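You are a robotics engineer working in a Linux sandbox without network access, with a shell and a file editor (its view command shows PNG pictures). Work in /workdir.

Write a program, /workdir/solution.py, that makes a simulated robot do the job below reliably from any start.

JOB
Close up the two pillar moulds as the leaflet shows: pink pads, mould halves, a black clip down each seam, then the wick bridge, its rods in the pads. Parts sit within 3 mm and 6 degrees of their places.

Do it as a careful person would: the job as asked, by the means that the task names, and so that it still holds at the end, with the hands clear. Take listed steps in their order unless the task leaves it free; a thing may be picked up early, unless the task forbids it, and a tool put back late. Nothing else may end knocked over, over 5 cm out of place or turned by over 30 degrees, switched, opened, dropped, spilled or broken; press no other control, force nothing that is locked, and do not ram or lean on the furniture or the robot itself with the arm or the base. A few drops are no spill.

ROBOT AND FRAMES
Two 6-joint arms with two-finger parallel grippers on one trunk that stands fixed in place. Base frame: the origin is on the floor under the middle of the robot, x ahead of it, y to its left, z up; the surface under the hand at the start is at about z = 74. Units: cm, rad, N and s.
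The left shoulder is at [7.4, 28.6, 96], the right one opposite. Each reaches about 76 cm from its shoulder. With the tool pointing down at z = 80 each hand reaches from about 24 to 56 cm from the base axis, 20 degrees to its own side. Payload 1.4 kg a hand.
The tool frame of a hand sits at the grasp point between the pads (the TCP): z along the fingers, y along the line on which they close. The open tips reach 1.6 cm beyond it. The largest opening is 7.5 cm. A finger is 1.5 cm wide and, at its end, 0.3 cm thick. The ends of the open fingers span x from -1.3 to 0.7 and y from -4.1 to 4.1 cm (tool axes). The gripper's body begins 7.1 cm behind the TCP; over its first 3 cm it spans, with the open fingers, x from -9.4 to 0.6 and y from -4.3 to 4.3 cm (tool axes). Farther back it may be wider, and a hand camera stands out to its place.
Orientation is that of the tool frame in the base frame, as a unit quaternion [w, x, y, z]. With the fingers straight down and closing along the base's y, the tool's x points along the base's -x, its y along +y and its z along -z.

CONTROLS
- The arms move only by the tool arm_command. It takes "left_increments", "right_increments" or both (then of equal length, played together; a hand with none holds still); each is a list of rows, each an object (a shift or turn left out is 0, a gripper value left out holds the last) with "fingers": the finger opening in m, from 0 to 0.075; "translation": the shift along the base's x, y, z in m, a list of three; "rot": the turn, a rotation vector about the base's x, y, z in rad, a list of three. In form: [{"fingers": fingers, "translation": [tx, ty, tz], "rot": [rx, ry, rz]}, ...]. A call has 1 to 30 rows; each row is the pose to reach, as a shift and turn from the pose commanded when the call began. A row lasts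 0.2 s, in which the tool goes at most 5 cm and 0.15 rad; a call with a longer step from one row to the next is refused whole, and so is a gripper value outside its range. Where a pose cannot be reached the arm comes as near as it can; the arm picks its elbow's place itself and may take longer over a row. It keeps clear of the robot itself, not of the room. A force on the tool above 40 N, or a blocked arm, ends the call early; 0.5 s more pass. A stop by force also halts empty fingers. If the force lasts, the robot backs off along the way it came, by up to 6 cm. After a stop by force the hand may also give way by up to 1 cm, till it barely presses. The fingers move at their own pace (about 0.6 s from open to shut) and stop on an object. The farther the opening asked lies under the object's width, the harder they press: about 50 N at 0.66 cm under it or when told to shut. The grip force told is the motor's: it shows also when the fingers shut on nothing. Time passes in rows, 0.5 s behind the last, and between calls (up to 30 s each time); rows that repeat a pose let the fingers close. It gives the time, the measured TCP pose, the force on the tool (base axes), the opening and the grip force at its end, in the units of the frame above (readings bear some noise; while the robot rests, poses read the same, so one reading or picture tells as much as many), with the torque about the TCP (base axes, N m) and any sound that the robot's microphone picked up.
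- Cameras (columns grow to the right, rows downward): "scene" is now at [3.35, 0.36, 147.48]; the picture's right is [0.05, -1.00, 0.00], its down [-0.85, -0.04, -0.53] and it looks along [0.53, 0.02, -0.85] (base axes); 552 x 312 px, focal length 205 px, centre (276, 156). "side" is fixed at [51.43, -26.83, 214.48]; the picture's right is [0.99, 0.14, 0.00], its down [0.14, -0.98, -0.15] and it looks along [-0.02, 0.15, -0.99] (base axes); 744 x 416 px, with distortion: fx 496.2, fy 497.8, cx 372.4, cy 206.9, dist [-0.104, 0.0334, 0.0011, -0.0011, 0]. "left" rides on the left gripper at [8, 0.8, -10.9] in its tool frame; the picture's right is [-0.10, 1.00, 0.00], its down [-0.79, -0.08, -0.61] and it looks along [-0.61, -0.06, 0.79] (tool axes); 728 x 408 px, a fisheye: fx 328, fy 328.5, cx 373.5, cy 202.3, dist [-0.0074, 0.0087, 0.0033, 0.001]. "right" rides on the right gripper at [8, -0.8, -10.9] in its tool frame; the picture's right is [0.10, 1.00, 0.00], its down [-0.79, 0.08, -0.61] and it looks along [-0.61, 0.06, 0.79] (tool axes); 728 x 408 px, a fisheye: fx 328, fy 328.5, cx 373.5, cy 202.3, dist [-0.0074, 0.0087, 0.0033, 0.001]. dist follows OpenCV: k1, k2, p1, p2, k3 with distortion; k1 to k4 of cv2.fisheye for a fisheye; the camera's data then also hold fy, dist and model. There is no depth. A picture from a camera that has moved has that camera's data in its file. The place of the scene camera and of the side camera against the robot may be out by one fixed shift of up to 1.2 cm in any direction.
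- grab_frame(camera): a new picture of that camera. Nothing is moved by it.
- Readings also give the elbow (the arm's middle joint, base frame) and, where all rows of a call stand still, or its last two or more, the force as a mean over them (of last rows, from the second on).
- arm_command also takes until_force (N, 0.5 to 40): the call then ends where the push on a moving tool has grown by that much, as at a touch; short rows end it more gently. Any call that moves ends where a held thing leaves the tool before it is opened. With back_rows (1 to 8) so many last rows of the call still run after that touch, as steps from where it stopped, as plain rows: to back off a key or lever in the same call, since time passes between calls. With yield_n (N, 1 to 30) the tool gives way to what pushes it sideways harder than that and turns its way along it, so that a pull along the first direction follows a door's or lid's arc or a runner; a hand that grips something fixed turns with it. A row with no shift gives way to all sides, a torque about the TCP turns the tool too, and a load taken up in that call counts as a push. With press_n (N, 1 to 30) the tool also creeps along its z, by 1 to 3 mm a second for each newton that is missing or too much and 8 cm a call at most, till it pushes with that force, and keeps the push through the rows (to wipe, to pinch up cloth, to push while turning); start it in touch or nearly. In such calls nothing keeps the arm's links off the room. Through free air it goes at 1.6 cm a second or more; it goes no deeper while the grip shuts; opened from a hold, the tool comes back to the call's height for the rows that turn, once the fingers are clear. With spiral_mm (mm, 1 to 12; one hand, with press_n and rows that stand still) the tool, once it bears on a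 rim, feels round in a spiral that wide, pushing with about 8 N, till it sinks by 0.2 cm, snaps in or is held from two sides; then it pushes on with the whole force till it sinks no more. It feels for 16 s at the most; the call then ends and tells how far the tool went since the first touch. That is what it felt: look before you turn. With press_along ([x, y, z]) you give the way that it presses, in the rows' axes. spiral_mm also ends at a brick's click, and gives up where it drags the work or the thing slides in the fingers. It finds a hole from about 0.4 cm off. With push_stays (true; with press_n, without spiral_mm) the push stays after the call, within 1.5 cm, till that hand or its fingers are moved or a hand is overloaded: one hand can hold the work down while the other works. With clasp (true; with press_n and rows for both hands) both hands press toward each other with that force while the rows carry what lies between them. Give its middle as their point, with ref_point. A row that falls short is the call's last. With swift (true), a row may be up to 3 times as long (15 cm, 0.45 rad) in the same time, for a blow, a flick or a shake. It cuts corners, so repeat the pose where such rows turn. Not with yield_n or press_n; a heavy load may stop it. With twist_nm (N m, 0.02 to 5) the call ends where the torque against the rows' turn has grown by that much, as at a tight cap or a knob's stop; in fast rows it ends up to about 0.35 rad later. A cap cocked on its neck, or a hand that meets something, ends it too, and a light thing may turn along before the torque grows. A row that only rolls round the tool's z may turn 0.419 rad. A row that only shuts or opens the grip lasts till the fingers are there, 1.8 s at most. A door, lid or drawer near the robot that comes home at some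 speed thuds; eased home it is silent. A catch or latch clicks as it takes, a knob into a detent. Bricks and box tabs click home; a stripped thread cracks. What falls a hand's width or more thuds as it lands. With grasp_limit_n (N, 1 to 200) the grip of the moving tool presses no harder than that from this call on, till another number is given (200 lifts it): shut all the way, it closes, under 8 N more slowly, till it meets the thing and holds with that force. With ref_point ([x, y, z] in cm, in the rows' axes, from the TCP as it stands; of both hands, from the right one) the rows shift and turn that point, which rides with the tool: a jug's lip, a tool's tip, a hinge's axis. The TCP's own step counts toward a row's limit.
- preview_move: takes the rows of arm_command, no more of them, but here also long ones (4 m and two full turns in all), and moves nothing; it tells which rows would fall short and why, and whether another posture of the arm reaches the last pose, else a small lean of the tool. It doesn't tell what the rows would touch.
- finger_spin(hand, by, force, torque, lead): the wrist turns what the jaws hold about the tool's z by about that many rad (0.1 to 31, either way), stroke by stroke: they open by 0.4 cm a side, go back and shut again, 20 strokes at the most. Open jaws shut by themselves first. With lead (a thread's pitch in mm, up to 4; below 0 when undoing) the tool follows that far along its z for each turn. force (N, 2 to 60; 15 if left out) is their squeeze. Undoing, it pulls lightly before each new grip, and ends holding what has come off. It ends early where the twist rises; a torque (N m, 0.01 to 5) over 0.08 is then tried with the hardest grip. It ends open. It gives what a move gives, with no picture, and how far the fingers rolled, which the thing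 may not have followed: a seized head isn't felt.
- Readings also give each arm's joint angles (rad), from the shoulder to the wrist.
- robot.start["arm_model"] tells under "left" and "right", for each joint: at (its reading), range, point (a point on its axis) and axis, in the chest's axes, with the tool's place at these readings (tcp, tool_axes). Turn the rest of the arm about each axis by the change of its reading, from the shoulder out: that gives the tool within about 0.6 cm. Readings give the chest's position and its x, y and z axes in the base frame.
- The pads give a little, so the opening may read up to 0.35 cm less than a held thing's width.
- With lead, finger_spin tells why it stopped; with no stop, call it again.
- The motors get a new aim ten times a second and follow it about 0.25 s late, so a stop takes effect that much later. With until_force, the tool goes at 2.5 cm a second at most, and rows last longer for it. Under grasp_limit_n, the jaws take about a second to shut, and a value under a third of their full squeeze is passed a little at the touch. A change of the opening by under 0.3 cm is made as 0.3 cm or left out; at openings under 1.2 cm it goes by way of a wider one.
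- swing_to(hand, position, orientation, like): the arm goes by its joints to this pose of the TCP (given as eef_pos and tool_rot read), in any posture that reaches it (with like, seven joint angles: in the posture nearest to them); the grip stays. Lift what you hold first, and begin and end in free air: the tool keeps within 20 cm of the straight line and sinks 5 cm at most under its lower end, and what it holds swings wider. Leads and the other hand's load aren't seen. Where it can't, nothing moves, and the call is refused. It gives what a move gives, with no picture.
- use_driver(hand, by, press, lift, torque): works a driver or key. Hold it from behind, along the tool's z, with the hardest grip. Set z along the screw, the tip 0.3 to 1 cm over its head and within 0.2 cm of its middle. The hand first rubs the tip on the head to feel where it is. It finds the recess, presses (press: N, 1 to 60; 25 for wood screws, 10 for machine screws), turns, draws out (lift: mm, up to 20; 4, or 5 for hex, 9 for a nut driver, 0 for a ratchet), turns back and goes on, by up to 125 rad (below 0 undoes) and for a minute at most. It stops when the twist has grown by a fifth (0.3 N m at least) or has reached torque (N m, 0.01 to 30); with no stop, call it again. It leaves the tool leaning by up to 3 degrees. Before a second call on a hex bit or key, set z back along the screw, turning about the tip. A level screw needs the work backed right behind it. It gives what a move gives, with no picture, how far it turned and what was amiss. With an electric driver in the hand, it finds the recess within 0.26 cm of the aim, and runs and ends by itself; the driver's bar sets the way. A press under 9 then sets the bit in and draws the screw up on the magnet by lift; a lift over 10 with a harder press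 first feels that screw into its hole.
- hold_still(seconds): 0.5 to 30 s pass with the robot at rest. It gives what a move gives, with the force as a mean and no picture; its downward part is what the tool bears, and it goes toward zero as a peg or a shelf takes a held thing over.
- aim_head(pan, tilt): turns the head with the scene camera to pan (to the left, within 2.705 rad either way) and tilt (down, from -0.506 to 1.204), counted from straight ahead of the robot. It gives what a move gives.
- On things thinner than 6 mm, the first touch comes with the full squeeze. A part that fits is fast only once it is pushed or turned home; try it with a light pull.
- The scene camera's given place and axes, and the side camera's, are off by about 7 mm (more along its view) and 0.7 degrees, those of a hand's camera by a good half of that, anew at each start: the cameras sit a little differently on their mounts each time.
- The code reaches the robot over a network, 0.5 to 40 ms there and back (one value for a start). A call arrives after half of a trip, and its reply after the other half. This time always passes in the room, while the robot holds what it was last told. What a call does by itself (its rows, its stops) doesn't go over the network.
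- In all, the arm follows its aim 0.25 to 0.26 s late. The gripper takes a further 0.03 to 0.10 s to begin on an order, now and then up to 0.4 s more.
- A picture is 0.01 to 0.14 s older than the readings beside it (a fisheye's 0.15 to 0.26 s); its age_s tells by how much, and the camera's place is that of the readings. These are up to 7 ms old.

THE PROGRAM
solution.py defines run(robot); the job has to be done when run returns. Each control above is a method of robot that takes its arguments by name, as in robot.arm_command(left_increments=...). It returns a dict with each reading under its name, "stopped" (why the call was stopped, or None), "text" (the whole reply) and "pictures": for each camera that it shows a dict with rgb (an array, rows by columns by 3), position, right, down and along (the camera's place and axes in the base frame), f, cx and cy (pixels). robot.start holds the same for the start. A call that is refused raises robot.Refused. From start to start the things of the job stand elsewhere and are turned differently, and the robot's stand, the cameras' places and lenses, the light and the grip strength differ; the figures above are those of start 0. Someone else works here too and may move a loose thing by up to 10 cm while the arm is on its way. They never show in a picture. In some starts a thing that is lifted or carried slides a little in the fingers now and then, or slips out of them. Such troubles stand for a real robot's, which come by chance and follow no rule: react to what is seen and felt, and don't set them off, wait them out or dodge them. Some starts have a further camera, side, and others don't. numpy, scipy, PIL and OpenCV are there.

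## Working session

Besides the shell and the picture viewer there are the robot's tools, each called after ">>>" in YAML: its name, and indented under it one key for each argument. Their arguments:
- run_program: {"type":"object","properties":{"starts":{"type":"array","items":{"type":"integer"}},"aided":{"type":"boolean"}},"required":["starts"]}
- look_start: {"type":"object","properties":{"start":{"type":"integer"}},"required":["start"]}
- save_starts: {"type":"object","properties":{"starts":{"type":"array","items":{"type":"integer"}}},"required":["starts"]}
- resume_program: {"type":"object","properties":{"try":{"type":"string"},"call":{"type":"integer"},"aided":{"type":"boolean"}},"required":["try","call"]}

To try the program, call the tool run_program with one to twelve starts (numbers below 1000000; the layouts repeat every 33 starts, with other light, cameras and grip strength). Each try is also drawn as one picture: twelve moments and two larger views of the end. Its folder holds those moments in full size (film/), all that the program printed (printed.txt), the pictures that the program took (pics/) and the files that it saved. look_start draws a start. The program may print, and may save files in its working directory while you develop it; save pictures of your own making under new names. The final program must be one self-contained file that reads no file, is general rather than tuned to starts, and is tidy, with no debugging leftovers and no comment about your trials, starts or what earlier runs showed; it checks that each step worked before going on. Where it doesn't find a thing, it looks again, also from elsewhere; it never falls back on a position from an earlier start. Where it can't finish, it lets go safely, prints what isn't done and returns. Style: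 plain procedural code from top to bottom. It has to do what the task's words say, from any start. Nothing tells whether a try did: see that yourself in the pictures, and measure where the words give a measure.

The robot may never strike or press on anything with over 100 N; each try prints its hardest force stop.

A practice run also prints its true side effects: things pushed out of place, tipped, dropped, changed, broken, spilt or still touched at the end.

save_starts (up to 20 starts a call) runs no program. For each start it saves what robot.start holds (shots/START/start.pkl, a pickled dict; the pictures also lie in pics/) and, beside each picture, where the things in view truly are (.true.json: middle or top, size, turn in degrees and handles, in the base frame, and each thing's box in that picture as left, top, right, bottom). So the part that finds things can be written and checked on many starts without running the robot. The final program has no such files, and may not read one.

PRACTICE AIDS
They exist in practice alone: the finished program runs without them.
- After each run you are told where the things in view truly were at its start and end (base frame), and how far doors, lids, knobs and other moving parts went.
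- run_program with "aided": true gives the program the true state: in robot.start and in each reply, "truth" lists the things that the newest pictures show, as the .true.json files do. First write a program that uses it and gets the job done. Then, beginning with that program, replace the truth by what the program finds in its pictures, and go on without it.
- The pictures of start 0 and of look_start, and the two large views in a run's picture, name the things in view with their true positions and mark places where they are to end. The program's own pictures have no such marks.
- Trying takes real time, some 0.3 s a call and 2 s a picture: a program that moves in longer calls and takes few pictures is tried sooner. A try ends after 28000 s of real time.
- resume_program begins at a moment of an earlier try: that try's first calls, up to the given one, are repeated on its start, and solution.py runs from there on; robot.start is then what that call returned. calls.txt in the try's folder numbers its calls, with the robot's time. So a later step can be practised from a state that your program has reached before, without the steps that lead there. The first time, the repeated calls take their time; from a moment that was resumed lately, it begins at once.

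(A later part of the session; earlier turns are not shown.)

View /workdir/v/a.png

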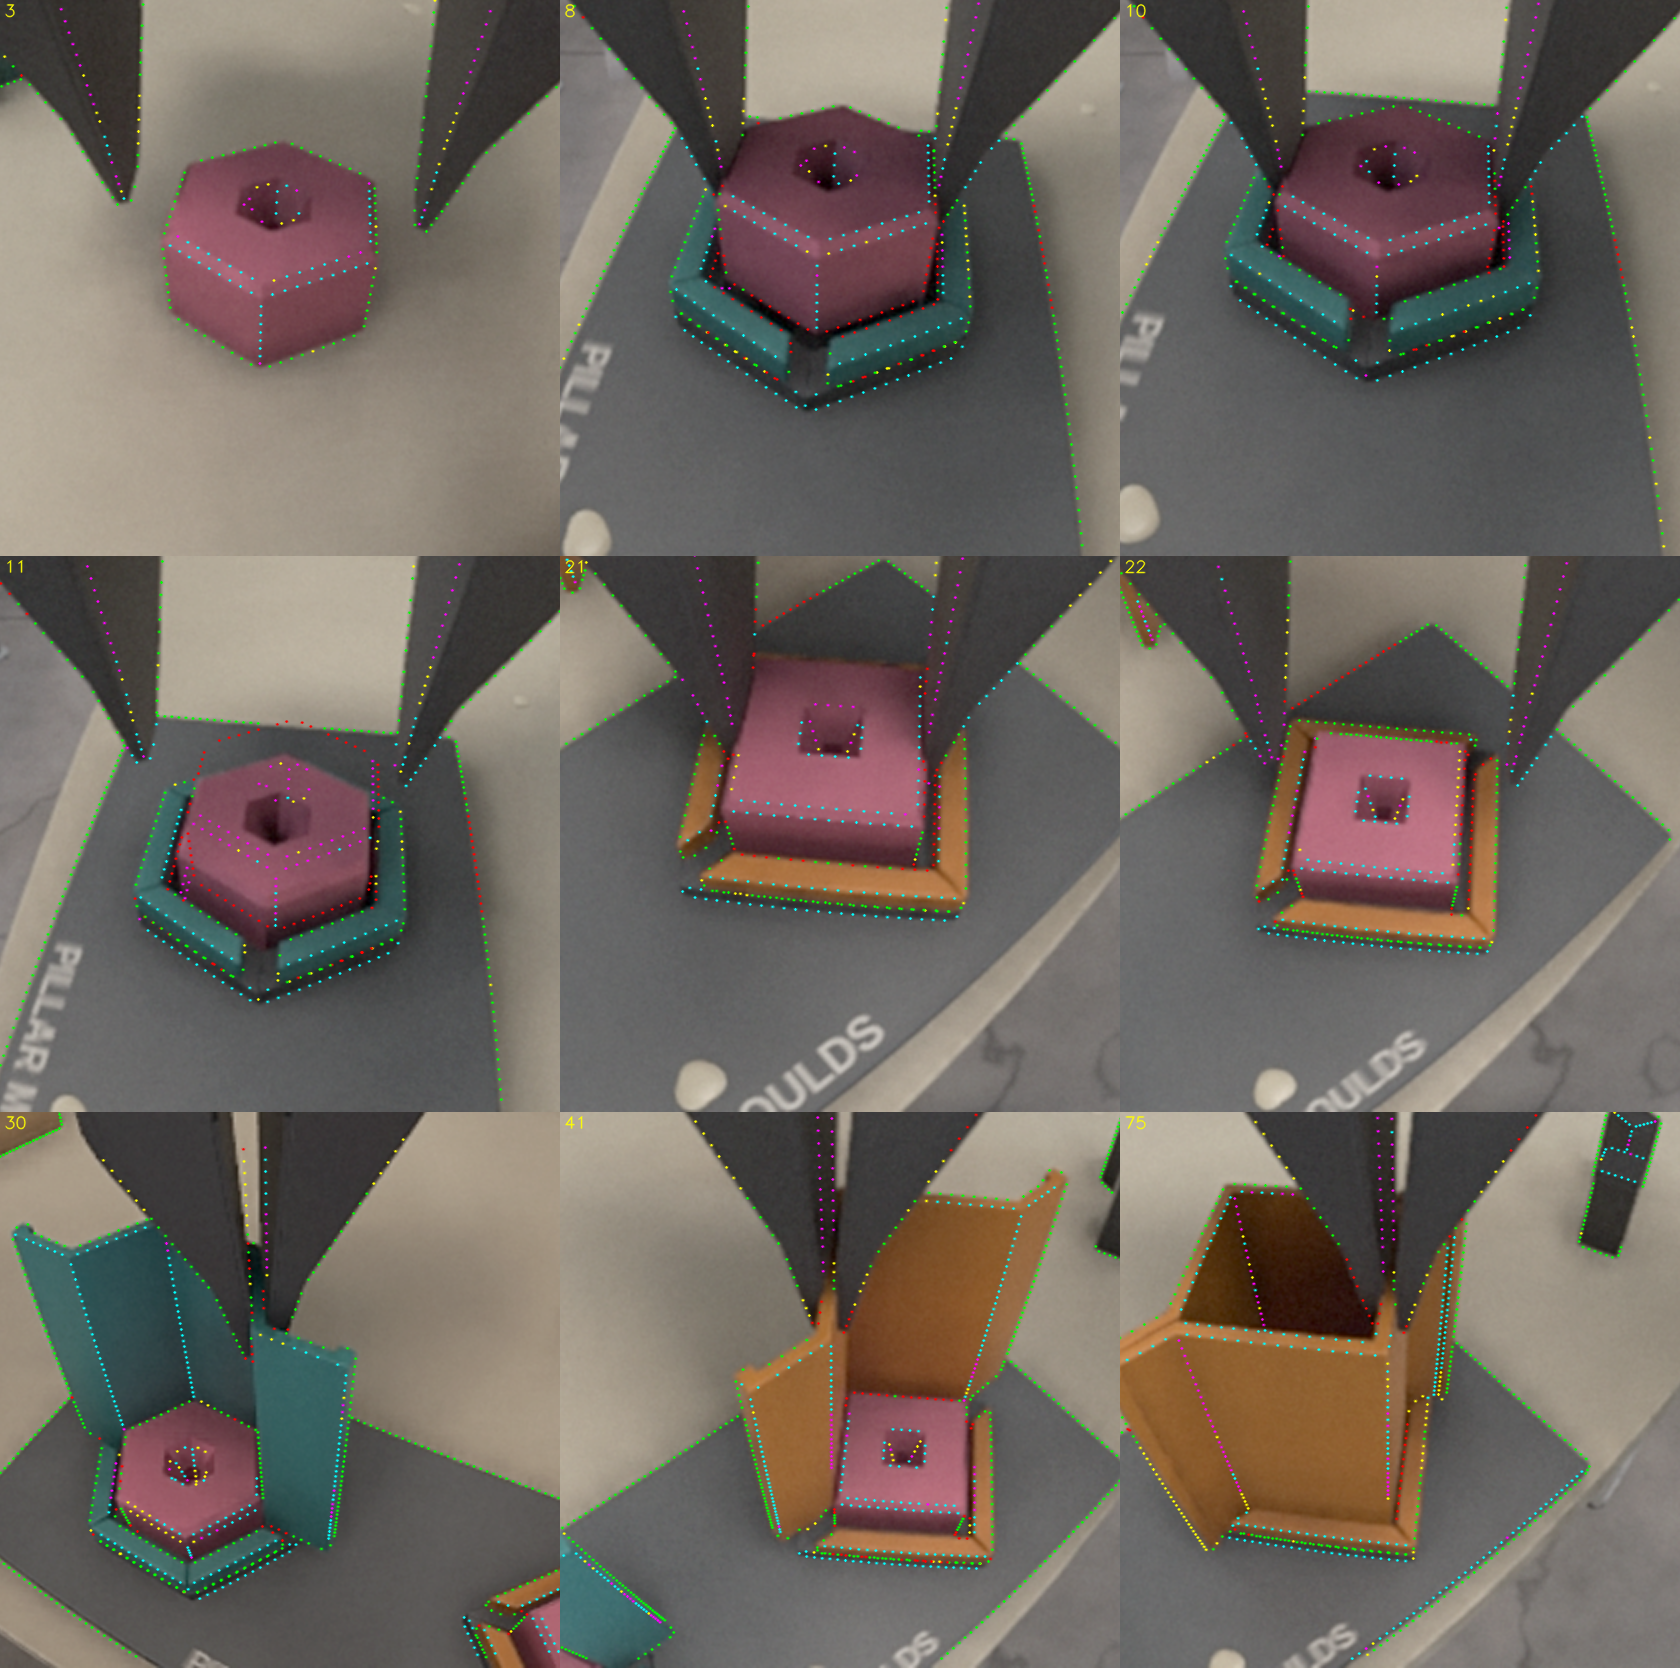

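```bash
cd /workdir && wc -l dev/src/* && cat dev/src/1_geometry.py dev/src/2_shapes.py dev/src/3_bodies.py
```

```text
  121 dev/src/1_geometry.py
  154 dev/src/2_shapes.py
   79 dev/src/3_bodies.py
  266 dev/src/4_vision.py
  101 dev/src/5_search.py
  137 dev/src/6_track.py
  135 dev/src/7_motion.py
  149 dev/src/8_plan.py
  252 dev/src/9_job.py
 1394 total
"""Close up the two pillar moulds: pads, rear halves, front halves, seam clips, wick bridge.

Every part has a shape model. The edges of these models are fitted to each picture, and one
Kalman filter keeps the poses of all parts together with the error of each hand's readings.
A part is gripped so that the arm can both pick it up and seat it, and is steered into its
seat by the hand's camera. Units are cm and rad; a pose is a 4 x 4 matrix.
"""
import functools
import itertools
import time

import cv2
import numpy as np
from scipy.linalg import block_diag
from scipy.spatial.transform import Rotation

TABLE = 74.0
X, Y, Z = np.eye(3)
DEG = np.pi / 180


# ---------------------------------------------------------------- poses

def pose(position=(0, 0, 0), turn=(0, 0, 0)):
    """The pose with this position and rotation vector."""
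    T = np.eye(4)
    T[:3, :3] = cv2.Rodrigues(np.array(turn, float))[0]
    T[:3, 3] = position
    return T


def pose_from_axes(position, x, y, z):
    """The pose with this position and, as nearly as can be, these axes."""
    left, _, right = np.linalg.svd(np.column_stack([x, y, z]))
    T = pose(position)
    T[:3, :3] = left @ right
    return T


def inverse(T):
    return np.linalg.inv(T)


def apply(T, points):
    return np.asarray(points, float) @ T[:3, :3].T + T[:3, 3]


def nudged(T, step):
    """T shifted by step[:3] and turned about its own origin by step[3:]."""
    moved = pose(turn=step[3:]) @ T
    moved[:3, 3] = T[:3, 3] + step[:3]
    return moved


def step_between(start, end):
    """The step that nudges start onto end."""
    turn = Rotation.from_matrix(end[:3, :3] @ start[:3, :3].T).as_rotvec()
    return np.r_[end[:3, 3] - start[:3, 3], turn]


def apart(start, end):
    """Distance and angle between two poses."""
    step = step_between(start, end)
    return np.linalg.norm(step[:3]), np.linalg.norm(step[3:])


def turned_about(T, pivot, turn):
    return pose(pivot, turn) @ pose(-np.asarray(pivot)) @ T


def raised(T, height):
    return pose(Z * height) @ T


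def unit(vectors):
    return vectors / (np.linalg.norm(vectors, axis=-1, keepdims=True) + 1e-12)


# ---------------------------------------------------------------- arm kinematics

SIDE = {"left": 1, "right": -1}
SHOULDER = {hand: np.array([6.0, 30.0 * side, 96.0]) for hand, side in SIDE.items()}
SHOULDER_OUT, UPPER_ARM, WRIST_LINK = 2.0, 26.4, 7.4
FOREARM, FOREARM_BEND = np.hypot(24.5, 6.0), np.arctan2(6.0, 24.5)
WRIST_TO_TCP = np.array([4.4, 0.0, 16.63])
JOINT_LOW = np.array([-2.0, -1.536, 0.035, -1.536, -1.536, -2.059])
JOINT_HIGH = np.array([2.0, 2.059, 3.054, 1.536, 1.536, 2.059])


def tool_pose(hand, joints):
    """The tool's pose for heading, shoulder, elbow, wrist pitch, wrist yaw and roll."""
    heading, shoulder, elbow, pitch, yaw, roll = joints
    slopes = np.array([shoulder, shoulder + elbow - FOREARM_BEND, shoulder + elbow + pitch])
    links = np.array([UPPER_ARM, FOREARM, WRIST_LINK])
    wrist = pose([SHOULDER_OUT + links @ np.sin(slopes), 0, links @ np.cos(slopes)], Y * slopes[2])
    return (pose(SHOULDER[hand], Z * heading) @ wrist @ pose(turn=X * yaw) @ pose(turn=Z * roll)
            @ pose(WRIST_TO_TCP))


def solve_arm(hand, poses):
    """Joints for one tool pose or many, and the room left to the arm's limits (below 0: out of reach)."""
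    R = poses[..., :3, :3]
    wrist = poses[..., :3, 3] - R @ WRIST_TO_TCP - SHOULDER[hand]
    heading = np.arctan2(wrist[..., 1], wrist[..., 0])
    cos, sin = np.cos(heading)[..., None], np.sin(heading)[..., None]
    outward = cos * R[..., 0, :] + sin * R[..., 1, :]
    across = cos * R[..., 1, :] - sin * R[..., 0, :]
    slope = np.arctan2(outward[..., 2], R[..., 2, 2]) % (2 * np.pi)
    out = np.hypot(wrist[..., 0], wrist[..., 1]) - SHOULDER_OUT - WRIST_LINK * np.sin(slope)
    up = wrist[..., 2] - WRIST_LINK * np.cos(slope)
    span = np.hypot(out, up)
    bend = np.arccos(np.clip((span ** 2 - UPPER_ARM ** 2 - FOREARM ** 2) / (2 * UPPER_ARM * FOREARM), -1, 1))
    shoulder = np.arctan2(out, up) - np.arctan2(FOREARM * np.sin(bend), UPPER_ARM + FOREARM * np.cos(bend))
    elbow = bend + FOREARM_BEND
    joints = np.stack([heading, shoulder, elbow, slope - shoulder - elbow,
                       -np.arcsin(np.clip(across[..., 2], -1, 1)),
                       np.arctan2(across[..., 0], across[..., 1])], -1)
    room = np.minimum(joints - JOINT_LOW, JOINT_HIGH - joints).min(-1) - 0.025
    return joints, np.minimum(room, (UPPER_ARM + FOREARM - 0.25 - span) / 20)


# ---------------------------------------------------------------- shapes of the parts

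TEAL, ORANGE, PINK, WOOD, DARK, UNMODELLED, BACKGROUND = range(7)
PLATE_TOP, LEDGE, RIM_TOP = 1.0, 1.6, 2.4
PAD_HEIGHT, HALF_HEIGHT, CLIP_HEIGHT, CLIP_CAP, ROD_LENGTH = 2.5, 9.0, 4.4, 0.2, 9.0
WALL, FLANGE_END, CLIP_OUT = 0.3, 4.7, 4.8
SOCKET_X = {6: -6.8, 4: 6.8}     # the moulds go by their number of sides
APOTHEM = {6: 2.2, 4: 2.0}
MOULD_COLOUR = {6: TEAL, 4: ORANGE}
BRIDGE_IN_BLOCK = 0.6
# Sections of a finger from its root to its tip: z, back x, front x, thickness.
FINGER = np.array([[-7.1, -7.0, 0.9, 2.35], [-5.28, -5.7, 0.88, 2.15], [-1.2, -2.6, 0.65, 0.72],
                   [0.0, -1.6, 0.72, 0.46], [1.6, -0.25, 0.69, 0.16]])


def half_ring(sides, apothem, gap=0.0):
    """Corners of the y > gap half of a regular polygon, from +x round to -x."""
    angles = np.arange(sides // 2 + 1) * 2 * np.pi / sides
    corners = apothem / np.cos(np.pi / sides) * np.c_[np.cos(angles), np.sin(angles)]
    corners[0] += (corners[1] - corners[0]) * gap / corners[1, 1]
    corners[-1] = corners[0] * [-1, 1]
    return corners


def swept(rails, ends=True):
    """Quads between neighbouring rails, each rail being a flat line and its height."""
    grid = np.array([np.c_[line, np.full(len(line), z)] for line, z in rails])
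    quads = [[a[i], a[i + 1], b[i + 1], b[i]]
             for a, b in zip(grid, np.roll(grid, -1, 0)) for i in range(grid.shape[1] - 1)]
    return np.array(quads + ([grid[:, 0], grid[::-1, -1]] if ends else []))


def wall(outer, inner, bottom, top, ends=True):
    return swept([(outer, bottom), (outer, top), (inner, top), (inner, bottom)], ends)


def box(x0, x1, y0, y1, z0, z1):
    return wall([[x1, y0], [x1, y1]], [[x0, y0], [x0, y1]], z0, z1)


def with_twin(quads):
    return np.r_[quads, quads * [-1, -1, 1]]


def face_normals(quads):
    return unit(np.cross(quads[:, 2] - quads[:, 0], quads[:, 3] - quads[:, 1]))


def edge_marks(quads, colours):
    """Points along the sharp edges of a shape, with the direction and number of each one's edge."""
    normals, edges, marks = face_normals(quads), {}, [np.zeros((0, 7))]
    for face in np.flatnonzero(colours != UNMODELLED):
        corners = [tuple(corner) for corner in np.round(quads[face], 3)]
        for ends in zip(corners, corners[1:] + corners[:1]):
            edges.setdefault(tuple(sorted(ends)), []).append(face)
    for number, (ends, faces) in enumerate(edges.items()):
        start, end = np.array(ends)
        length = np.linalg.norm(end - start)
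        if length > 0.35 and (len(faces) == 1 or normals[faces[0]] @ normals[faces[1]] < 0.9):
            count, along = max(1, int((length - 0.2) / 0.25)), (end - start) / length
            offsets = 0.1 + (length - 0.2) * (np.arange(count) + 0.5) / count
            marks.append(np.c_[start + offsets[:, None] * along, np.tile(np.r_[along, number], (count, 1))])
    return np.concatenate(marks)


def surface_points(quads, spacing):
    """Points spread over the faces of a shape, for keeping clear of it."""
    points = []
    for a, b, c, d in quads:
        u = np.linspace(0, 1, 2 + int(np.linalg.norm(b - a) / spacing))[:, None, None]
        v = np.linspace(0, 1, 2 + int(np.linalg.norm(d - a) / spacing))[None, :, None]
        points.append(((a + (b - a) * u) * (1 - v) + (d + (c - d) * u) * v).reshape(-1, 3))
    points = np.concatenate(points)
    return points[np.unique(np.round(points / 0.25), axis=0, return_index=True)[1]]


def make_shape(*pieces):
    """A shape from pairs of quads and their colour."""
    quads = np.concatenate([piece for piece, _ in pieces])
    colours = np.concatenate([np.full(len(piece), colour) for piece, colour in pieces])
    corners = np.unique(np.round(quads.reshape(-1, 3), 3), axis=0)
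    low, high = corners.min(0), corners.max(0)
    return {"quads": quads, "colours": colours, "normals": face_normals(quads), "corners": corners,
            "marks": edge_marks(quads, colours), "middle": (low + high) / 2, "half size": (high - low) / 2,
            "radius": np.linalg.norm(corners - (low + high) / 2, axis=1).max()}


def base_shape():
    pieces = [(box(-13.5, 13.5, -5.5, 5.5, 0, PLATE_TOP), DARK)]
    for sides, inner in APOTHEM.items():
        ledge = wall(half_ring(sides, inner + 0.98), half_ring(sides, inner + 0.05), PLATE_TOP, LEDGE, False)
        rim = wall(half_ring(sides, inner + 0.97, 0.41), half_ring(sides, inner + 0.4, 0.41), LEDGE, RIM_TOP)
        pieces += [(with_twin(ledge) + X * SOCKET_X[sides], DARK),
                   (with_twin(rim) + X * SOCKET_X[sides], MOULD_COLOUR[sides])]
    return make_shape(*pieces)


def pad_shape(sides):
    size = APOTHEM[sides] - 0.05
    section = [(size, 0), (size, PAD_HEIGHT - 0.2), (size - 0.15, PAD_HEIGHT), (0.63, PAD_HEIGHT), (0.02, 0)]
    return make_shape((with_twin(swept([(half_ring(sides, r), z) for r, z in section], False)), PINK))


def half_shape(sides):
    bead = np.array([[FLANGE_END, 0.48], [FLANGE_END - 0.39, 0.48], [FLANGE_END - 0.4, WALL - 0.02]])
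    seam = bead * [1, 0]
    outer = np.r_[bead, half_ring(sides, APOTHEM[sides] + WALL - 0.02, WALL - 0.02), bead[::-1] * [-1, 1]]
    inner = np.r_[seam, half_ring(sides, APOTHEM[sides]), seam[::-1] * [-1, 1]]
    return make_shape((wall(outer, inner, 0, HALF_HEIGHT), MOULD_COLOUR[sides]))


def clip_shape():
    """A channel that is open towards -x and closed at the top."""
    outer = [[-1, -0.94], [1, -0.94], [1, 0.94], [-1, 0.94]]
    inner = [[-1, -0.4], [0, -0.4], [0, 0.4], [-1, 0.4]]
    cap = box(-1, 0, -0.4, 0.4, CLIP_HEIGHT - CLIP_CAP, CLIP_HEIGHT)
    return make_shape((wall(outer, inner, 0, CLIP_HEIGHT), DARK), (cap, DARK))


def bridge_pieces(lift):
    bar = box(-12.4, 12.4, -0.79, 0.79, ROD_LENGTH, ROD_LENGTH + 1.3)
    rods = with_twin(box(6.65, 6.95, -0.15, 0.15, 0, ROD_LENGTH))
    return (bar + Z * lift, WOOD), (rods + Z * lift, UNMODELLED)


@functools.lru_cache(maxsize=None)
def gripper_shape(opening):
    rails = [([[back, 0], [front, 0], [front, thick], [back, thick], [back, 0]], z)
             for z, back, front, thick in FINGER]
    sides = swept(rails, False)[:-4] + Y * opening / 2
    root, blade = sides[:4], np.r_[sides[4:], sides[None, -4:, 3]]
    reach = opening / 2 + 2.6
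    return make_shape((blade, DARK), (blade[:, ::-1] * [1, -1, 1], DARK),
                      (root, UNMODELLED), (root[:, ::-1] * [1, -1, 1], UNMODELLED),
                      (box(-9.4, 1.0, -reach, reach, -8.0, -6.6), UNMODELLED),
                      (box(-9.4, 0.8, -4.7, 4.7, -20.0, -7.5), UNMODELLED))


BLOCK = (box(-8.8, 8.8, -2.8, 2.8, 0, 4), WOOD)
SHAPES = {"base": base_shape(), "pad6": pad_shape(6), "pad4": pad_shape(4),
          "half6": half_shape(6), "half4": half_shape(4), "clip": clip_shape(),
          "unread clip": make_shape((box(-0.97, 0.97, -0.97, 0.97, 0, CLIP_HEIGHT), DARK)),
          "bridge": make_shape(*bridge_pieces(0)), "block": make_shape(BLOCK),
          "loaded block": make_shape(BLOCK, *bridge_pieces(BRIDGE_IN_BLOCK)),
          "robot stand": make_shape((box(-8, 17.8, -45, 45, 81, 85.3), UNMODELLED))}
CLOUDS = {kind: surface_points(shape["quads"], 3.0 if kind == "robot stand" else 0.9)
          for kind, shape in SHAPES.items()}
# The ways a thing can rest, upright first, each with the turn in degrees after which it looks the same.
STANCES = {kind: [(pose(turn=np.multiply(turn, DEG)), period) for turn, period in ways] for kind, ways in {
    "base": [(0 * X, 360)], "block": [(0 * X, 180)], "loaded block": [(0 * X, 180)],
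    "pad6": [(0 * X, 60)], "pad4": [(0 * X, 90)], "half6": [(0 * X, 360)], "half4": [(0 * X, 360)],
    "unread clip": [(0 * X, 90)]}.items()}


# ---------------------------------------------------------------- what is known of the world
# A body is a thing, a camera mount or a pair of fingers. Its pose "T" counts from its parent,
# or from its "reading" if it has none. WORLD["cov"] is the joint covariance of all these poses.

WORLD = {}


def spread(across, height, tilt, turn):
    """Covariance of a pose from its deviations in cm and degrees."""
    return np.diag(np.array([across, across, height, tilt * DEG, tilt * DEG, turn * DEG]) ** 2)


def add_body(kind, T, cov, parent=None, **notes):
    body = {"kind": kind, "number": len(WORLD["bodies"]), "T": T, "parent": parent, "reading": np.eye(4),
            "state": "fixed", "seen": 0, "agrees": 0.0, **notes}
    WORLD["bodies"].append(body)
    WORLD["cov"] = block_diag(WORLD["cov"], cov)
    return body


def rows_of(bodies):
    return np.concatenate([6 * body["number"] + np.arange(6) for body in bodies])


def cov_of(bodies):
    return WORLD["cov"][np.ix_(rows_of(bodies), rows_of(bodies))]


def loosen(body, cov):
    """Allow for the body having moved a little."""
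    WORLD["cov"][np.ix_(rows_of([body]), rows_of([body]))] += cov


def relocate(body, world_pose, cov, parent=None):
    """Forget where the body was and begin anew from this pose."""
    body["T"] = world_pose if parent is None else inverse(place(parent)) @ world_pose
    body["parent"] = parent
    WORLD["cov"][rows_of([body])] = 0
    WORLD["cov"][:, rows_of([body])] = 0
    loosen(body, cov)


def frame_of(body):
    return body["reading"] if body["parent"] is None else place(body["parent"])


def place(body):
    return frame_of(body) @ body["T"]


def rides_on(body, carrier):
    return body is carrier or (body["parent"] is not None and rides_on(body["parent"], carrier))


def shape_of(body):
    if body["kind"] == "fingers":
        return gripper_shape(round(body["opening"] * 25) / 25)
    return SHAPES.get(body["kind"])


def middle_of(body):
    return apply(place(body), shape_of(body)["middle"])


def solids():
    """The bodies that have a shape and a known place."""
    return [body for body in WORLD["bodies"]
            if shape_of(body) and not any(rides_on(body, lost) for lost in things("lost"))]


def things(*states):
    return [body for body in WORLD["bodies"] if body["state"] in states]


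def on_support(kind, T, level=TABLE):
    """T moved up or down till the thing rests on this level."""
    return raised(T, level - apply(T, SHAPES[kind]["corners"])[:, 2].min())
```

```bash
cd /workdir && cat dev/src/4_vision.py dev/src/5_search.py
```

```text
# ---------------------------------------------------------------- pictures

def soft(value, width):
    """A smooth step from 0 to 1 where the value passes 0."""
    return np.clip(0.5 + value * np.float32(0.2 / width), 0, 1)


def make_view(picture, eye, mount):
    """A picture with, for each pixel, how well it fits each colour. The table top is the white card."""
    rgb = np.asarray(picture["rgb"], np.float32)
    logs = np.log(cv2.GaussianBlur(rgb, (0, 0), 0.7) + 4)
    some = logs[::4, ::4].reshape(-1, 3)
    some = some[(abs(some[:, 0] - some[:, 1] - 0.1) < 0.09) & (abs(some[:, 1] - some[:, 2] - 0.16) < 0.08)]
    if len(some) > 400:
        some = some[some[:, 1] > np.percentile(some[:, 1], 90) - 0.35]
        some = some[some[:, 1] - some[:, 2] > np.percentile(some[:, 1] - some[:, 2], 80) - 0.06]
        eye["white"] = np.median(some, 0)
    red, green, blue = cv2.split(logs - eye["white"])
    a, b, light = red - green, green - blue, np.maximum(np.maximum(red, green), blue)
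    colours = [soft(-a - 0.2, 0.03) * soft(0.24 - abs(b + 0.13), 0.03),
               soft(a - 0.27, 0.03) * soft(b - 0.1, 0.05) * soft(b - a + 0.25, 0.03),
               soft(a - b - 0.45, 0.08) * soft(a + 0.8 * b, 0.03) * soft(-b - 0.1 * a, 0.02),
               soft(a + b - 0.24, 0.04) * soft(0.28 - a, 0.02) * soft(0.15 - abs(b - a - 0.09), 0.02),
               soft(-light - 0.38, 0.05) * soft(a + 0.2, 0.03) * soft(0.17 - a, 0.04)
               * np.maximum(soft(-light - 0.8, 0.08), soft(-a - b - 0.08, 0.03))]
    linear = cv2.GaussianBlur((rgb / np.exp(eye["white"])) ** 2, (0, 0), 0.5)
    return {"picture": picture, "eye": eye, "mount": mount, "colours": colours, "linear": linear,
            "tint": (a, b, light), "size": np.array(rgb.shape[1::-1])}


def camera_of(view):
    return place(view["eye"]) @ view["mount"]


def lens(view, points):
    """Pixels of points given in the camera's axes."""
    picture = view["picture"]
    if picture.get("model") == "fisheye":
        off_axis = np.hypot(points[..., 0], points[..., 1]) + 1e-9
        angle = np.arctan2(off_axis, points[..., 2])
        scale = angle * np.polyval(np.r_[picture["dist"][::-1], 1], angle ** 2) / off_axis
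    else:
        scale = 1 / np.maximum(points[..., 2], 1e-3)
    focal = np.array([picture["f"], picture.get("fy", picture["f"])])
    return points[..., :2] * scale[..., None] * focal + [picture["cx"], picture["cy"]]


def project(view, points):
    return lens(view, apply(inverse(camera_of(view)), points))


def rays_of(view, pixels):
    """The rays through these pixels, in the camera's axes."""
    picture = view["picture"]
    flat = (np.asarray(pixels, float) - [picture["cx"], picture["cy"]]) / picture["f"]
    depth = np.ones(flat.shape[:-1] + (1,))
    if picture.get("model") == "fisheye":
        bent = np.linalg.norm(flat, axis=-1, keepdims=True) + 1e-9
        depth = bent / np.tan(bent / np.polyval(np.r_[picture["dist"][::-1], 1], bent ** 2))
    return unit(np.concatenate([flat, depth], -1))


def on_level(view, pixels, level):
    """Where the rays through these pixels meet a level; far away if they never do."""
    camera = camera_of(view)
    rays = rays_of(view, pixels) @ camera[:3, :3].T
    return camera[:3, 3] + rays * (level - camera[2, 3]) / np.minimum(rays[..., 2:], -1e-3)


def in_picture(view, pixels, border=4):
    inside = ((pixels > border) & (pixels < view["size"] - 1 - border)).all(-1)
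    if view["picture"].get("model") == "fisheye":
        inside &= np.linalg.norm(pixels - view["size"] / 2, axis=-1) < 0.47 * view["size"][0]
    return inside


def pixels_per_cm(view, point):
    return view["picture"]["f"] / np.linalg.norm(point - camera_of(view)[:3, 3], axis=-1)


def sample(image, pixels, how=cv2.INTER_LINEAR):
    return cv2.remap(image, pixels.astype(np.float32), None, how, borderMode=cv2.BORDER_REPLICATE)


def sample_colours(view, colours, pixels):
    """How well each row of pixels fits the colour given for that row."""
    fits = np.zeros(pixels.shape[:2], np.float32)
    for colour in set(colours):
        fits[colours == colour] = sample(view["colours"][colour], pixels[colours == colour])
    return fits


# ---------------------------------------------------------------- fitting the shapes to a picture

def cast(view, rays):
    """Depth, colour and normal of the first face that each ray from the camera meets."""
    depth, colour, normal = np.full(len(rays), 1e4), np.full(len(rays), BACKGROUND), np.zeros((len(rays), 3))
    to_camera = inverse(camera_of(view))
    for body in solids():
        shape, T = shape_of(body), to_camera @ place(body)
        middle = apply(T, shape["middle"])
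        gap = middle @ middle - shape["radius"] ** 2
        near = np.flatnonzero(rays @ middle > np.sqrt(gap)) if gap > 0 else np.arange(len(rays))
        if not len(near):
            continue
        quads, normals = apply(T, shape["quads"]), shape["normals"] @ T[:3, :3].T
        offsets = (normals * quads[:, 0]).sum(1)
        facing = np.flatnonzero(offsets < 0)
        if not len(facing):
            continue
        fences = np.cross(quads[facing], np.roll(quads[facing], -1, 1))
        inside = np.ones((len(near), len(facing)), bool)
        for side in range(4):
            inside &= rays[near] @ fences[:, side].T <= 0
        ray, face = np.nonzero(inside)
        ray, face = near[ray], facing[face]
        reach = offsets[face] / np.minimum((rays[ray] * normals[face]).sum(1), -1e-9)
        np.minimum.at(depth, ray, reach)
        first = reach <= depth[ray]
        colour[ray[first]], normal[ray[first]] = shape["colours"][face[first]], normals[face[first]]
    return depth, colour, normal


def pick_rows(table, rows):
    return {name: column[rows] for name, column in table.items()}


def visible_marks(view, bodies):
    """The edge marks of these bodies that the picture should show, with the colours on either side."""
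    to_camera, focal, parts = inverse(camera_of(view)), view["picture"]["f"], [np.zeros((0, 11))]
    for body in bodies:
        T, marks = to_camera @ place(body), shape_of(body)["marks"]
        marks = marks[::int(np.ceil(4.5 / pixels_per_cm(view, middle_of(body))))]
        parts.append(np.c_[marks[:, :3], apply(T, marks[:, :3]), marks[:, 3:6] @ T[:3, :3].T,
                           marks[:, 6] + 1000 * body["number"], np.full(len(marks), body["number"])])
    rows = np.concatenate(parts)
    rows = rows[in_picture(view, lens(view, rows[:, 3:6]))
                & (np.linalg.norm(np.cross(unit(rows[:, 3:6]), rows[:, 6:9]), axis=1) > 0.25)]
    points, along = rows[:, 3:6], rows[:, 6:9]
    rays, distance, pixels = unit(points), np.linalg.norm(points, axis=1), lens(view, points)
    sideways = unit(np.cross(rays, along)) / focal
    beside = np.concatenate([unit(rays + sideways * offset) for offset in (-2.2, -0.3, 0.3, 2.2)])
    depth, colour, normal = cast(view, beside)
    depth, colour, normal = depth.reshape(4, -1), colour.reshape(4, -1), normal.reshape(4, -1, 3)
    outline = colour[1] != colour[2]
    alone = (abs(normal[0] - normal[1]).sum(1) < 0.1) & (abs(normal[3] - normal[2]).sum(1) < 0.1)
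    crease = alone & ((normal[1] * normal[2]).sum(1) < 0.9)
    usable = ((abs(np.minimum(depth[1], depth[2]) - distance) < 0.2 + distance / focal) & (outline | crease)
              & (colour[0] == colour[1]) & (colour[3] == colour[2]) & (colour != UNMODELLED).all(0))
    across = unit((lens(view, points + along * 0.01) - pixels)[:, ::-1] * [1, -1])
    across *= np.sign((across * (lens(view, rays + sideways) - pixels)).sum(1))[:, None]
    return pick_rows({"local": rows[:, :3], "edge": rows[:, 9].astype(int), "owner": rows[:, 10].astype(int),
                      "across": across, "before": colour[1], "after": colour[2], "outline": outline,
                      "noise": np.hypot(np.where(alone & outline, 0.3, 0.5), 0.015 * focal / distance)}, usable)


def mark_points(marks):
    points = np.zeros_like(marks["local"])
    for number in set(marks["owner"]):
        own = marks["owner"] == number
        points[own] = apply(place(WORLD["bodies"][number]), marks["local"][own])
    return points


def pixel_motion(view, marks, bodies):
    """The marks' pixels, and how they move when each of these bodies is nudged."""
    points = mark_points(marks)
    pixels = project(view, points)
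    slope = np.stack([(project(view, points + 1e-3 * axis) - pixels) * 1e3 for axis in (X, Y, Z)], 2)
    motion = np.zeros((len(points), 2, 6 * len(bodies)))
    for column, body in enumerate(bodies):
        riders = np.array([rides_on(other, body) for other in WORLD["bodies"]])
        share = riders[marks["owner"]].astype(float) - (body is view["eye"])
        moved, axes = share != 0, frame_of(body)[:3, :3]
        shift = slope[moved] * share[moved, None, None]
        turn = np.cross((points[moved] - place(body)[:3, 3])[:, None], shift)
        motion[moved, :, 6 * column:6 * column + 6] = np.concatenate([shift @ axes, turn @ axes], 2)
    return pixels, motion


def find_edges(view, marks, pixels, reach):
    """For each mark, how far across it lies the nearest strong edge of the right colours, and if any does."""
    reach = np.broadcast_to(reach, len(pixels))[:, None]
    steps = np.arange(-np.ceil(reach.max()) - 2.5, np.ceil(reach.max()) + 2.6, 0.5)
    line = pixels[:, None] + steps[:, None] * marks["across"][:, None]
    along = marks["across"][:, None, ::-1] * [0.7, -0.7]
    profile = sum(sample(view["linear"], line + side * along, cv2.INTER_CUBIC) for side in (-1, 1)) / 2
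    level = np.sqrt(np.maximum((profile[:, 5:-3] + profile[:, 3:-5]).sum(2) / 6, 0.02))
    change = np.linalg.norm(profile[:, 5:-3] - profile[:, 3:-5], axis=2)
    fits = []
    for own, other in ((marks["before"], marks["after"]), (marks["after"], marks["before"])):
        fit = sample_colours(view, np.where(own == BACKGROUND, other, own), line)
        fits.append(np.where(own[:, None] == BACKGROUND, 1 - fit, fit))
    gate, steps, rows = fits[0][:, :-8] * fits[1][:, 8:], steps[4:-4], np.arange(len(pixels))
    peak = (change >= np.roll(change, 1, 1)) & (change > np.roll(change, -1, 1)) & (abs(steps) <= reach)
    score = change / level * gate * (gate > 0.2) * peak * np.exp(-0.7 * (steps / reach) ** 2)
    best = score.argmax(1).clip(1, len(steps) - 2)
    low, top, high = change[rows, best - 1], change[rows, best], change[rows, best + 1]
    offset = steps[best] + 0.25 * (low - high) / np.minimum(low - 2 * top + high, -1e-6)
    found = (score[rows, best] > 0.045) & (marks["outline"] | (reach[:, 0] < 4))
    return np.where(found, offset, 0), found


def rough_fit(view, marks, body):
    """Try many poses of one body within its uncertainty and keep the one whose outlines part the colours best."""
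    pixels, motion = pixel_motion(view, marks, [body])
    rows = np.flatnonzero(marks["outline"] & motion.any((1, 2)))
    if len(rows) < 12:
        return
    rows = rows[::1 + len(rows) // 300]
    marks, pixels = pick_rows(marks, rows), pixels[rows]
    root = np.linalg.cholesky(cov_of([body]))
    motion = (motion[rows] @ root).astype(np.float32)
    blur = np.median(np.linalg.norm(motion, axis=(1, 2)))
    colour = np.minimum(marks["before"], marks["after"])
    inward = (marks["across"] * np.where(marks["after"] == colour, 1, -1)[:, None])[:, None]
    weight = np.bincount(marks["owner"])[marks["owner"]] ** -0.5
    dice, best, scatter, width = np.random.default_rng(0), np.zeros(6), np.eye(6) * 1.5, blur / 3
    while width > 1.2:
        tries = np.r_[[best], dice.multivariate_normal(best, scatter, 700)]
        spots = pixels[:, None] + (motion @ tries.T.astype(np.float32)).transpose(0, 2, 1)
        depth = inward * dice.uniform(1.5, 1.5 + width, (len(rows), 1, 1))
        parted = sample_colours(view, colour, spots + depth) * (1 - sample_colours(view, colour, spots - depth))
        score = weight @ parted / weight.sum() - 0.003 * (tries ** 2).sum(1)
        good = tries[np.argsort(-score)[:25]]
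        best, scatter, width = good[0], 0.7 * np.cov(good.T) + 0.05 * scatter, width * 0.6
    body["T"] = nudged(body["T"], root @ best)


def fine_fit(view, marks, bodies, expected, cov, reaches):
    """Move the bodies till the marks lie on the picture's edges. Returns their new covariance."""
    if not len(marks["owner"]):
        return cov
    prior = np.linalg.inv(cov)
    share = np.minimum(1, 2 / np.bincount(marks["edge"])[marks["edge"]])
    for most in reaches:
        pixels, motion = pixel_motion(view, marks, bodies)
        slope = (motion * marks["across"][:, :, None]).sum(1)
        reach = np.clip(3 * np.sqrt(((slope @ cov) * slope).sum(1)), 2, most)
        offset, found = find_edges(view, marks, pixels, reach)
        pull = prior @ np.concatenate([step_between(body["T"], T) for body, T in zip(bodies, expected)])
        noise, left = np.maximum(marks["noise"], reach / 7), offset
        for tolerance in (0.7, 0.4, 0.3):
            weight = found * share / noise ** 2 / (1 + (left / (tolerance * reach)) ** 2) ** 2
            information = prior + slope.T @ (slope * weight[:, None])
            step = np.linalg.solve(information, pull + slope.T @ (weight * offset))
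            left = offset - slope @ step
        for body, own in zip(bodies, step.reshape(-1, 6)):
            body["T"] = nudged(body["T"], own)
    cov = np.linalg.inv(information)
    return (cov + cov.T) / 2


def grade(view, marks, bodies):
    """Note for each body how many outline marks are in view and what share of them lie on edges."""
    good = np.zeros(len(marks["owner"]))
    if len(good):
        offset, found = find_edges(view, marks, project(view, mark_points(marks)), 2.5)
        good = found * np.exp(-0.5 * (offset / (0.6 + marks["noise"])) ** 2)
    for body in bodies:
        own = marks["owner"] == body["number"]
        body["seen"] = int((own & marks["outline"]).sum())
        body["agrees"] = good[own & marks["outline"]].sum() / max(body["seen"], 1)
        body["creases"] = good[own & ~marks["outline"]].sum() / ((own & ~marks["outline"]).sum() + 5)


# ---------------------------------------------------------------- searching a picture for things

def expected_colours(view):
    """For each pixel, the colour of the known body that it should show."""
    grid = np.stack(np.meshgrid(*(np.arange(1.5, count, 4) for count in view["size"])), -1)
    colour = cast(view, rays_of(view, grid).reshape(-1, 3))[1].reshape(grid.shape[:2])
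    colour = np.where(in_picture(view, grid, 0), colour, UNMODELLED).astype(np.uint8)
    return cv2.erode(cv2.resize(colour, tuple(view["size"]), interpolation=cv2.INTER_NEAREST), np.ones((5, 5)))


def silhouette(view, shape, T, centre, scale):
    """A small picture of the shape's colour numbers round this pixel."""
    quads = apply(inverse(camera_of(view)) @ T, shape["quads"])
    shown = ((face_normals(quads) * quads[:, 0]).sum(1) < 0) & (shape["colours"] != UNMODELLED)
    corners = np.round(((lens(view, quads[shown]) - centre) * scale + 32) * 16).astype(np.int32)
    canvas = np.full((65, 65), BACKGROUND, np.uint8)
    for quad, colour in zip(corners, shape["colours"][shown]):
        cv2.fillConvexPoly(canvas, quad, int(colour), shift=4)
    return canvas


def resting_at(view, kind, turned, pixel):
    """The pose in which a thing, so turned, rests on the table with its middle at this pixel."""
    T = on_support(kind, turned)
    middle = apply(T, SHAPES[kind]["middle"])
    return pose(on_level(view, pixel, middle[2]) - middle) @ T


def likely_poses(view, kind, evidence, patch, stances):
    """The poses whose silhouettes best cover a patch (left, top, width, height, area), with how well they do."""
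    shape, centre = SHAPES[kind], patch[:2] + patch[2:4] / 2
    scale = 26 / shape["radius"] / pixels_per_cm(view, on_level(view, centre, TABLE + shape["middle"][2]))
    half = (patch[2:4] * scale / 2).astype(int) + 38
    grid = centre + np.stack(np.meshgrid(*(np.arange(-count, count + 1) for count in half)), -1) / scale
    crops = {colour: sample(image, grid) for colour, image in evidence.items()}
    poses = []
    for stance, period in stances:
        circle = []
        for yaw in np.arange(0, period, 7.5):
            turned = pose(turn=Z * yaw * DEG) @ stance
            canvas = silhouette(view, shape, resting_at(view, kind, turned, centre), centre, scale)
            cover = sum(cv2.matchTemplate(crop, (canvas == colour).astype(np.float32), cv2.TM_CCORR)
                        for colour, crop in crops.items())
            _, best, _, corner = cv2.minMaxLoc(cover)
            circle.append((best / scale / np.sqrt(patch[4] * (canvas != BACKGROUND).sum() + 1.0),
                           resting_at(view, kind, turned, grid[corner[1] + 32, corner[0] + 32])))
        poses += [entry for i, entry in enumerate(circle)
                  if entry[0] >= max(0.15, circle[i - 1][0], circle[(i + 1) % len(circle)][0])]
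    return sorted(poses, key=lambda entry: -entry[0])[:2 + len(stances)]


def try_pose(view, body, T, cov):
    """Fit one body alone, beginning at this pose. Returns how well it then matches the picture."""
    body["T"] = T
    for reaches in ((8, 5, 3), (3, 2)):
        marks = visible_marks(view, [body])
        fine_fit(view, marks, [body], [T], cov, reaches)
    grade(view, marks, [body])
    return body["agrees"] * body["seen"] / (body["seen"] + 3) + 0.15 * body["creases"]


def best_match(view, body, expected):
    """The best score and pose for a lost body among the patches that nothing else explains."""
    kind, shape, matches = body["kind"], shape_of(body), [(0, body["T"])]
    evidence = {}
    for colour in set(shape["colours"]) - {UNMODELLED}:
        fits = view["colours"][colour]
        evidence[colour] = fits * ((expected != colour) & (expected != UNMODELLED)) - (1 - fits) * (expected == BACKGROUND)
    patches = cv2.connectedComponentsWithStats((evidence[shape["colours"][0]] > 0.1).astype(np.uint8))[2][1:]
    body["state"] = "loose"
    for patch in patches[patches[:, 4] > 10]:
        spot = on_level(view, patch[:2] + patch[2:4] / 2, TABLE + shape["middle"][2])
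        radius = shape["radius"] * pixels_per_cm(view, spot)
        if 8 < spot[0] < 90 and abs(spot[1]) < 80 and 0.1 < patch[4] / radius ** 2 < 8 and patch[2:4].max() > 0.7 * radius:
            for cover, T in likely_poses(view, kind, evidence, patch, STANCES[kind][:None if body.get("fell") else 1]):
                fit = try_pose(view, body, T, spread(0.5, 0.03, 0.1, 6))
                matches.append((0.65 * fit + 0.35 * cover, body["T"]))
    body["state"] = "lost"
    return max(matches, key=lambda match: match[0])


def search(view):
    """Find as many of the lost things as this picture shows clearly."""
    found, hopeless = [], set()
    while True:
        wanted = {body["kind"]: body for body in things("lost") if body["kind"] not in hopeless}
        if not wanted:
            return found
        first = next(iter(wanted))
        rivals = [body for kind, body in wanted.items() if kind == first or kind[:3] == first[:3] == "pad"]
        expected = expected_colours(view)
        (score, T), body = max(((best_match(view, body, expected), body) for body in rivals), key=lambda pair: pair[0][0])
        TRACE("search", body["kind"], round(score, 2), T[:3, 3].round(1))
        if score < 0.5:
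            hopeless.add(first)
        else:
            relocate(body, T, spread(1.5, 0.03, 0.1, 8))
            body.update(state="loose", sharpest=pixels_per_cm(view, middle_of(body)), slot=np.zeros(4))
            found.append(body)
```

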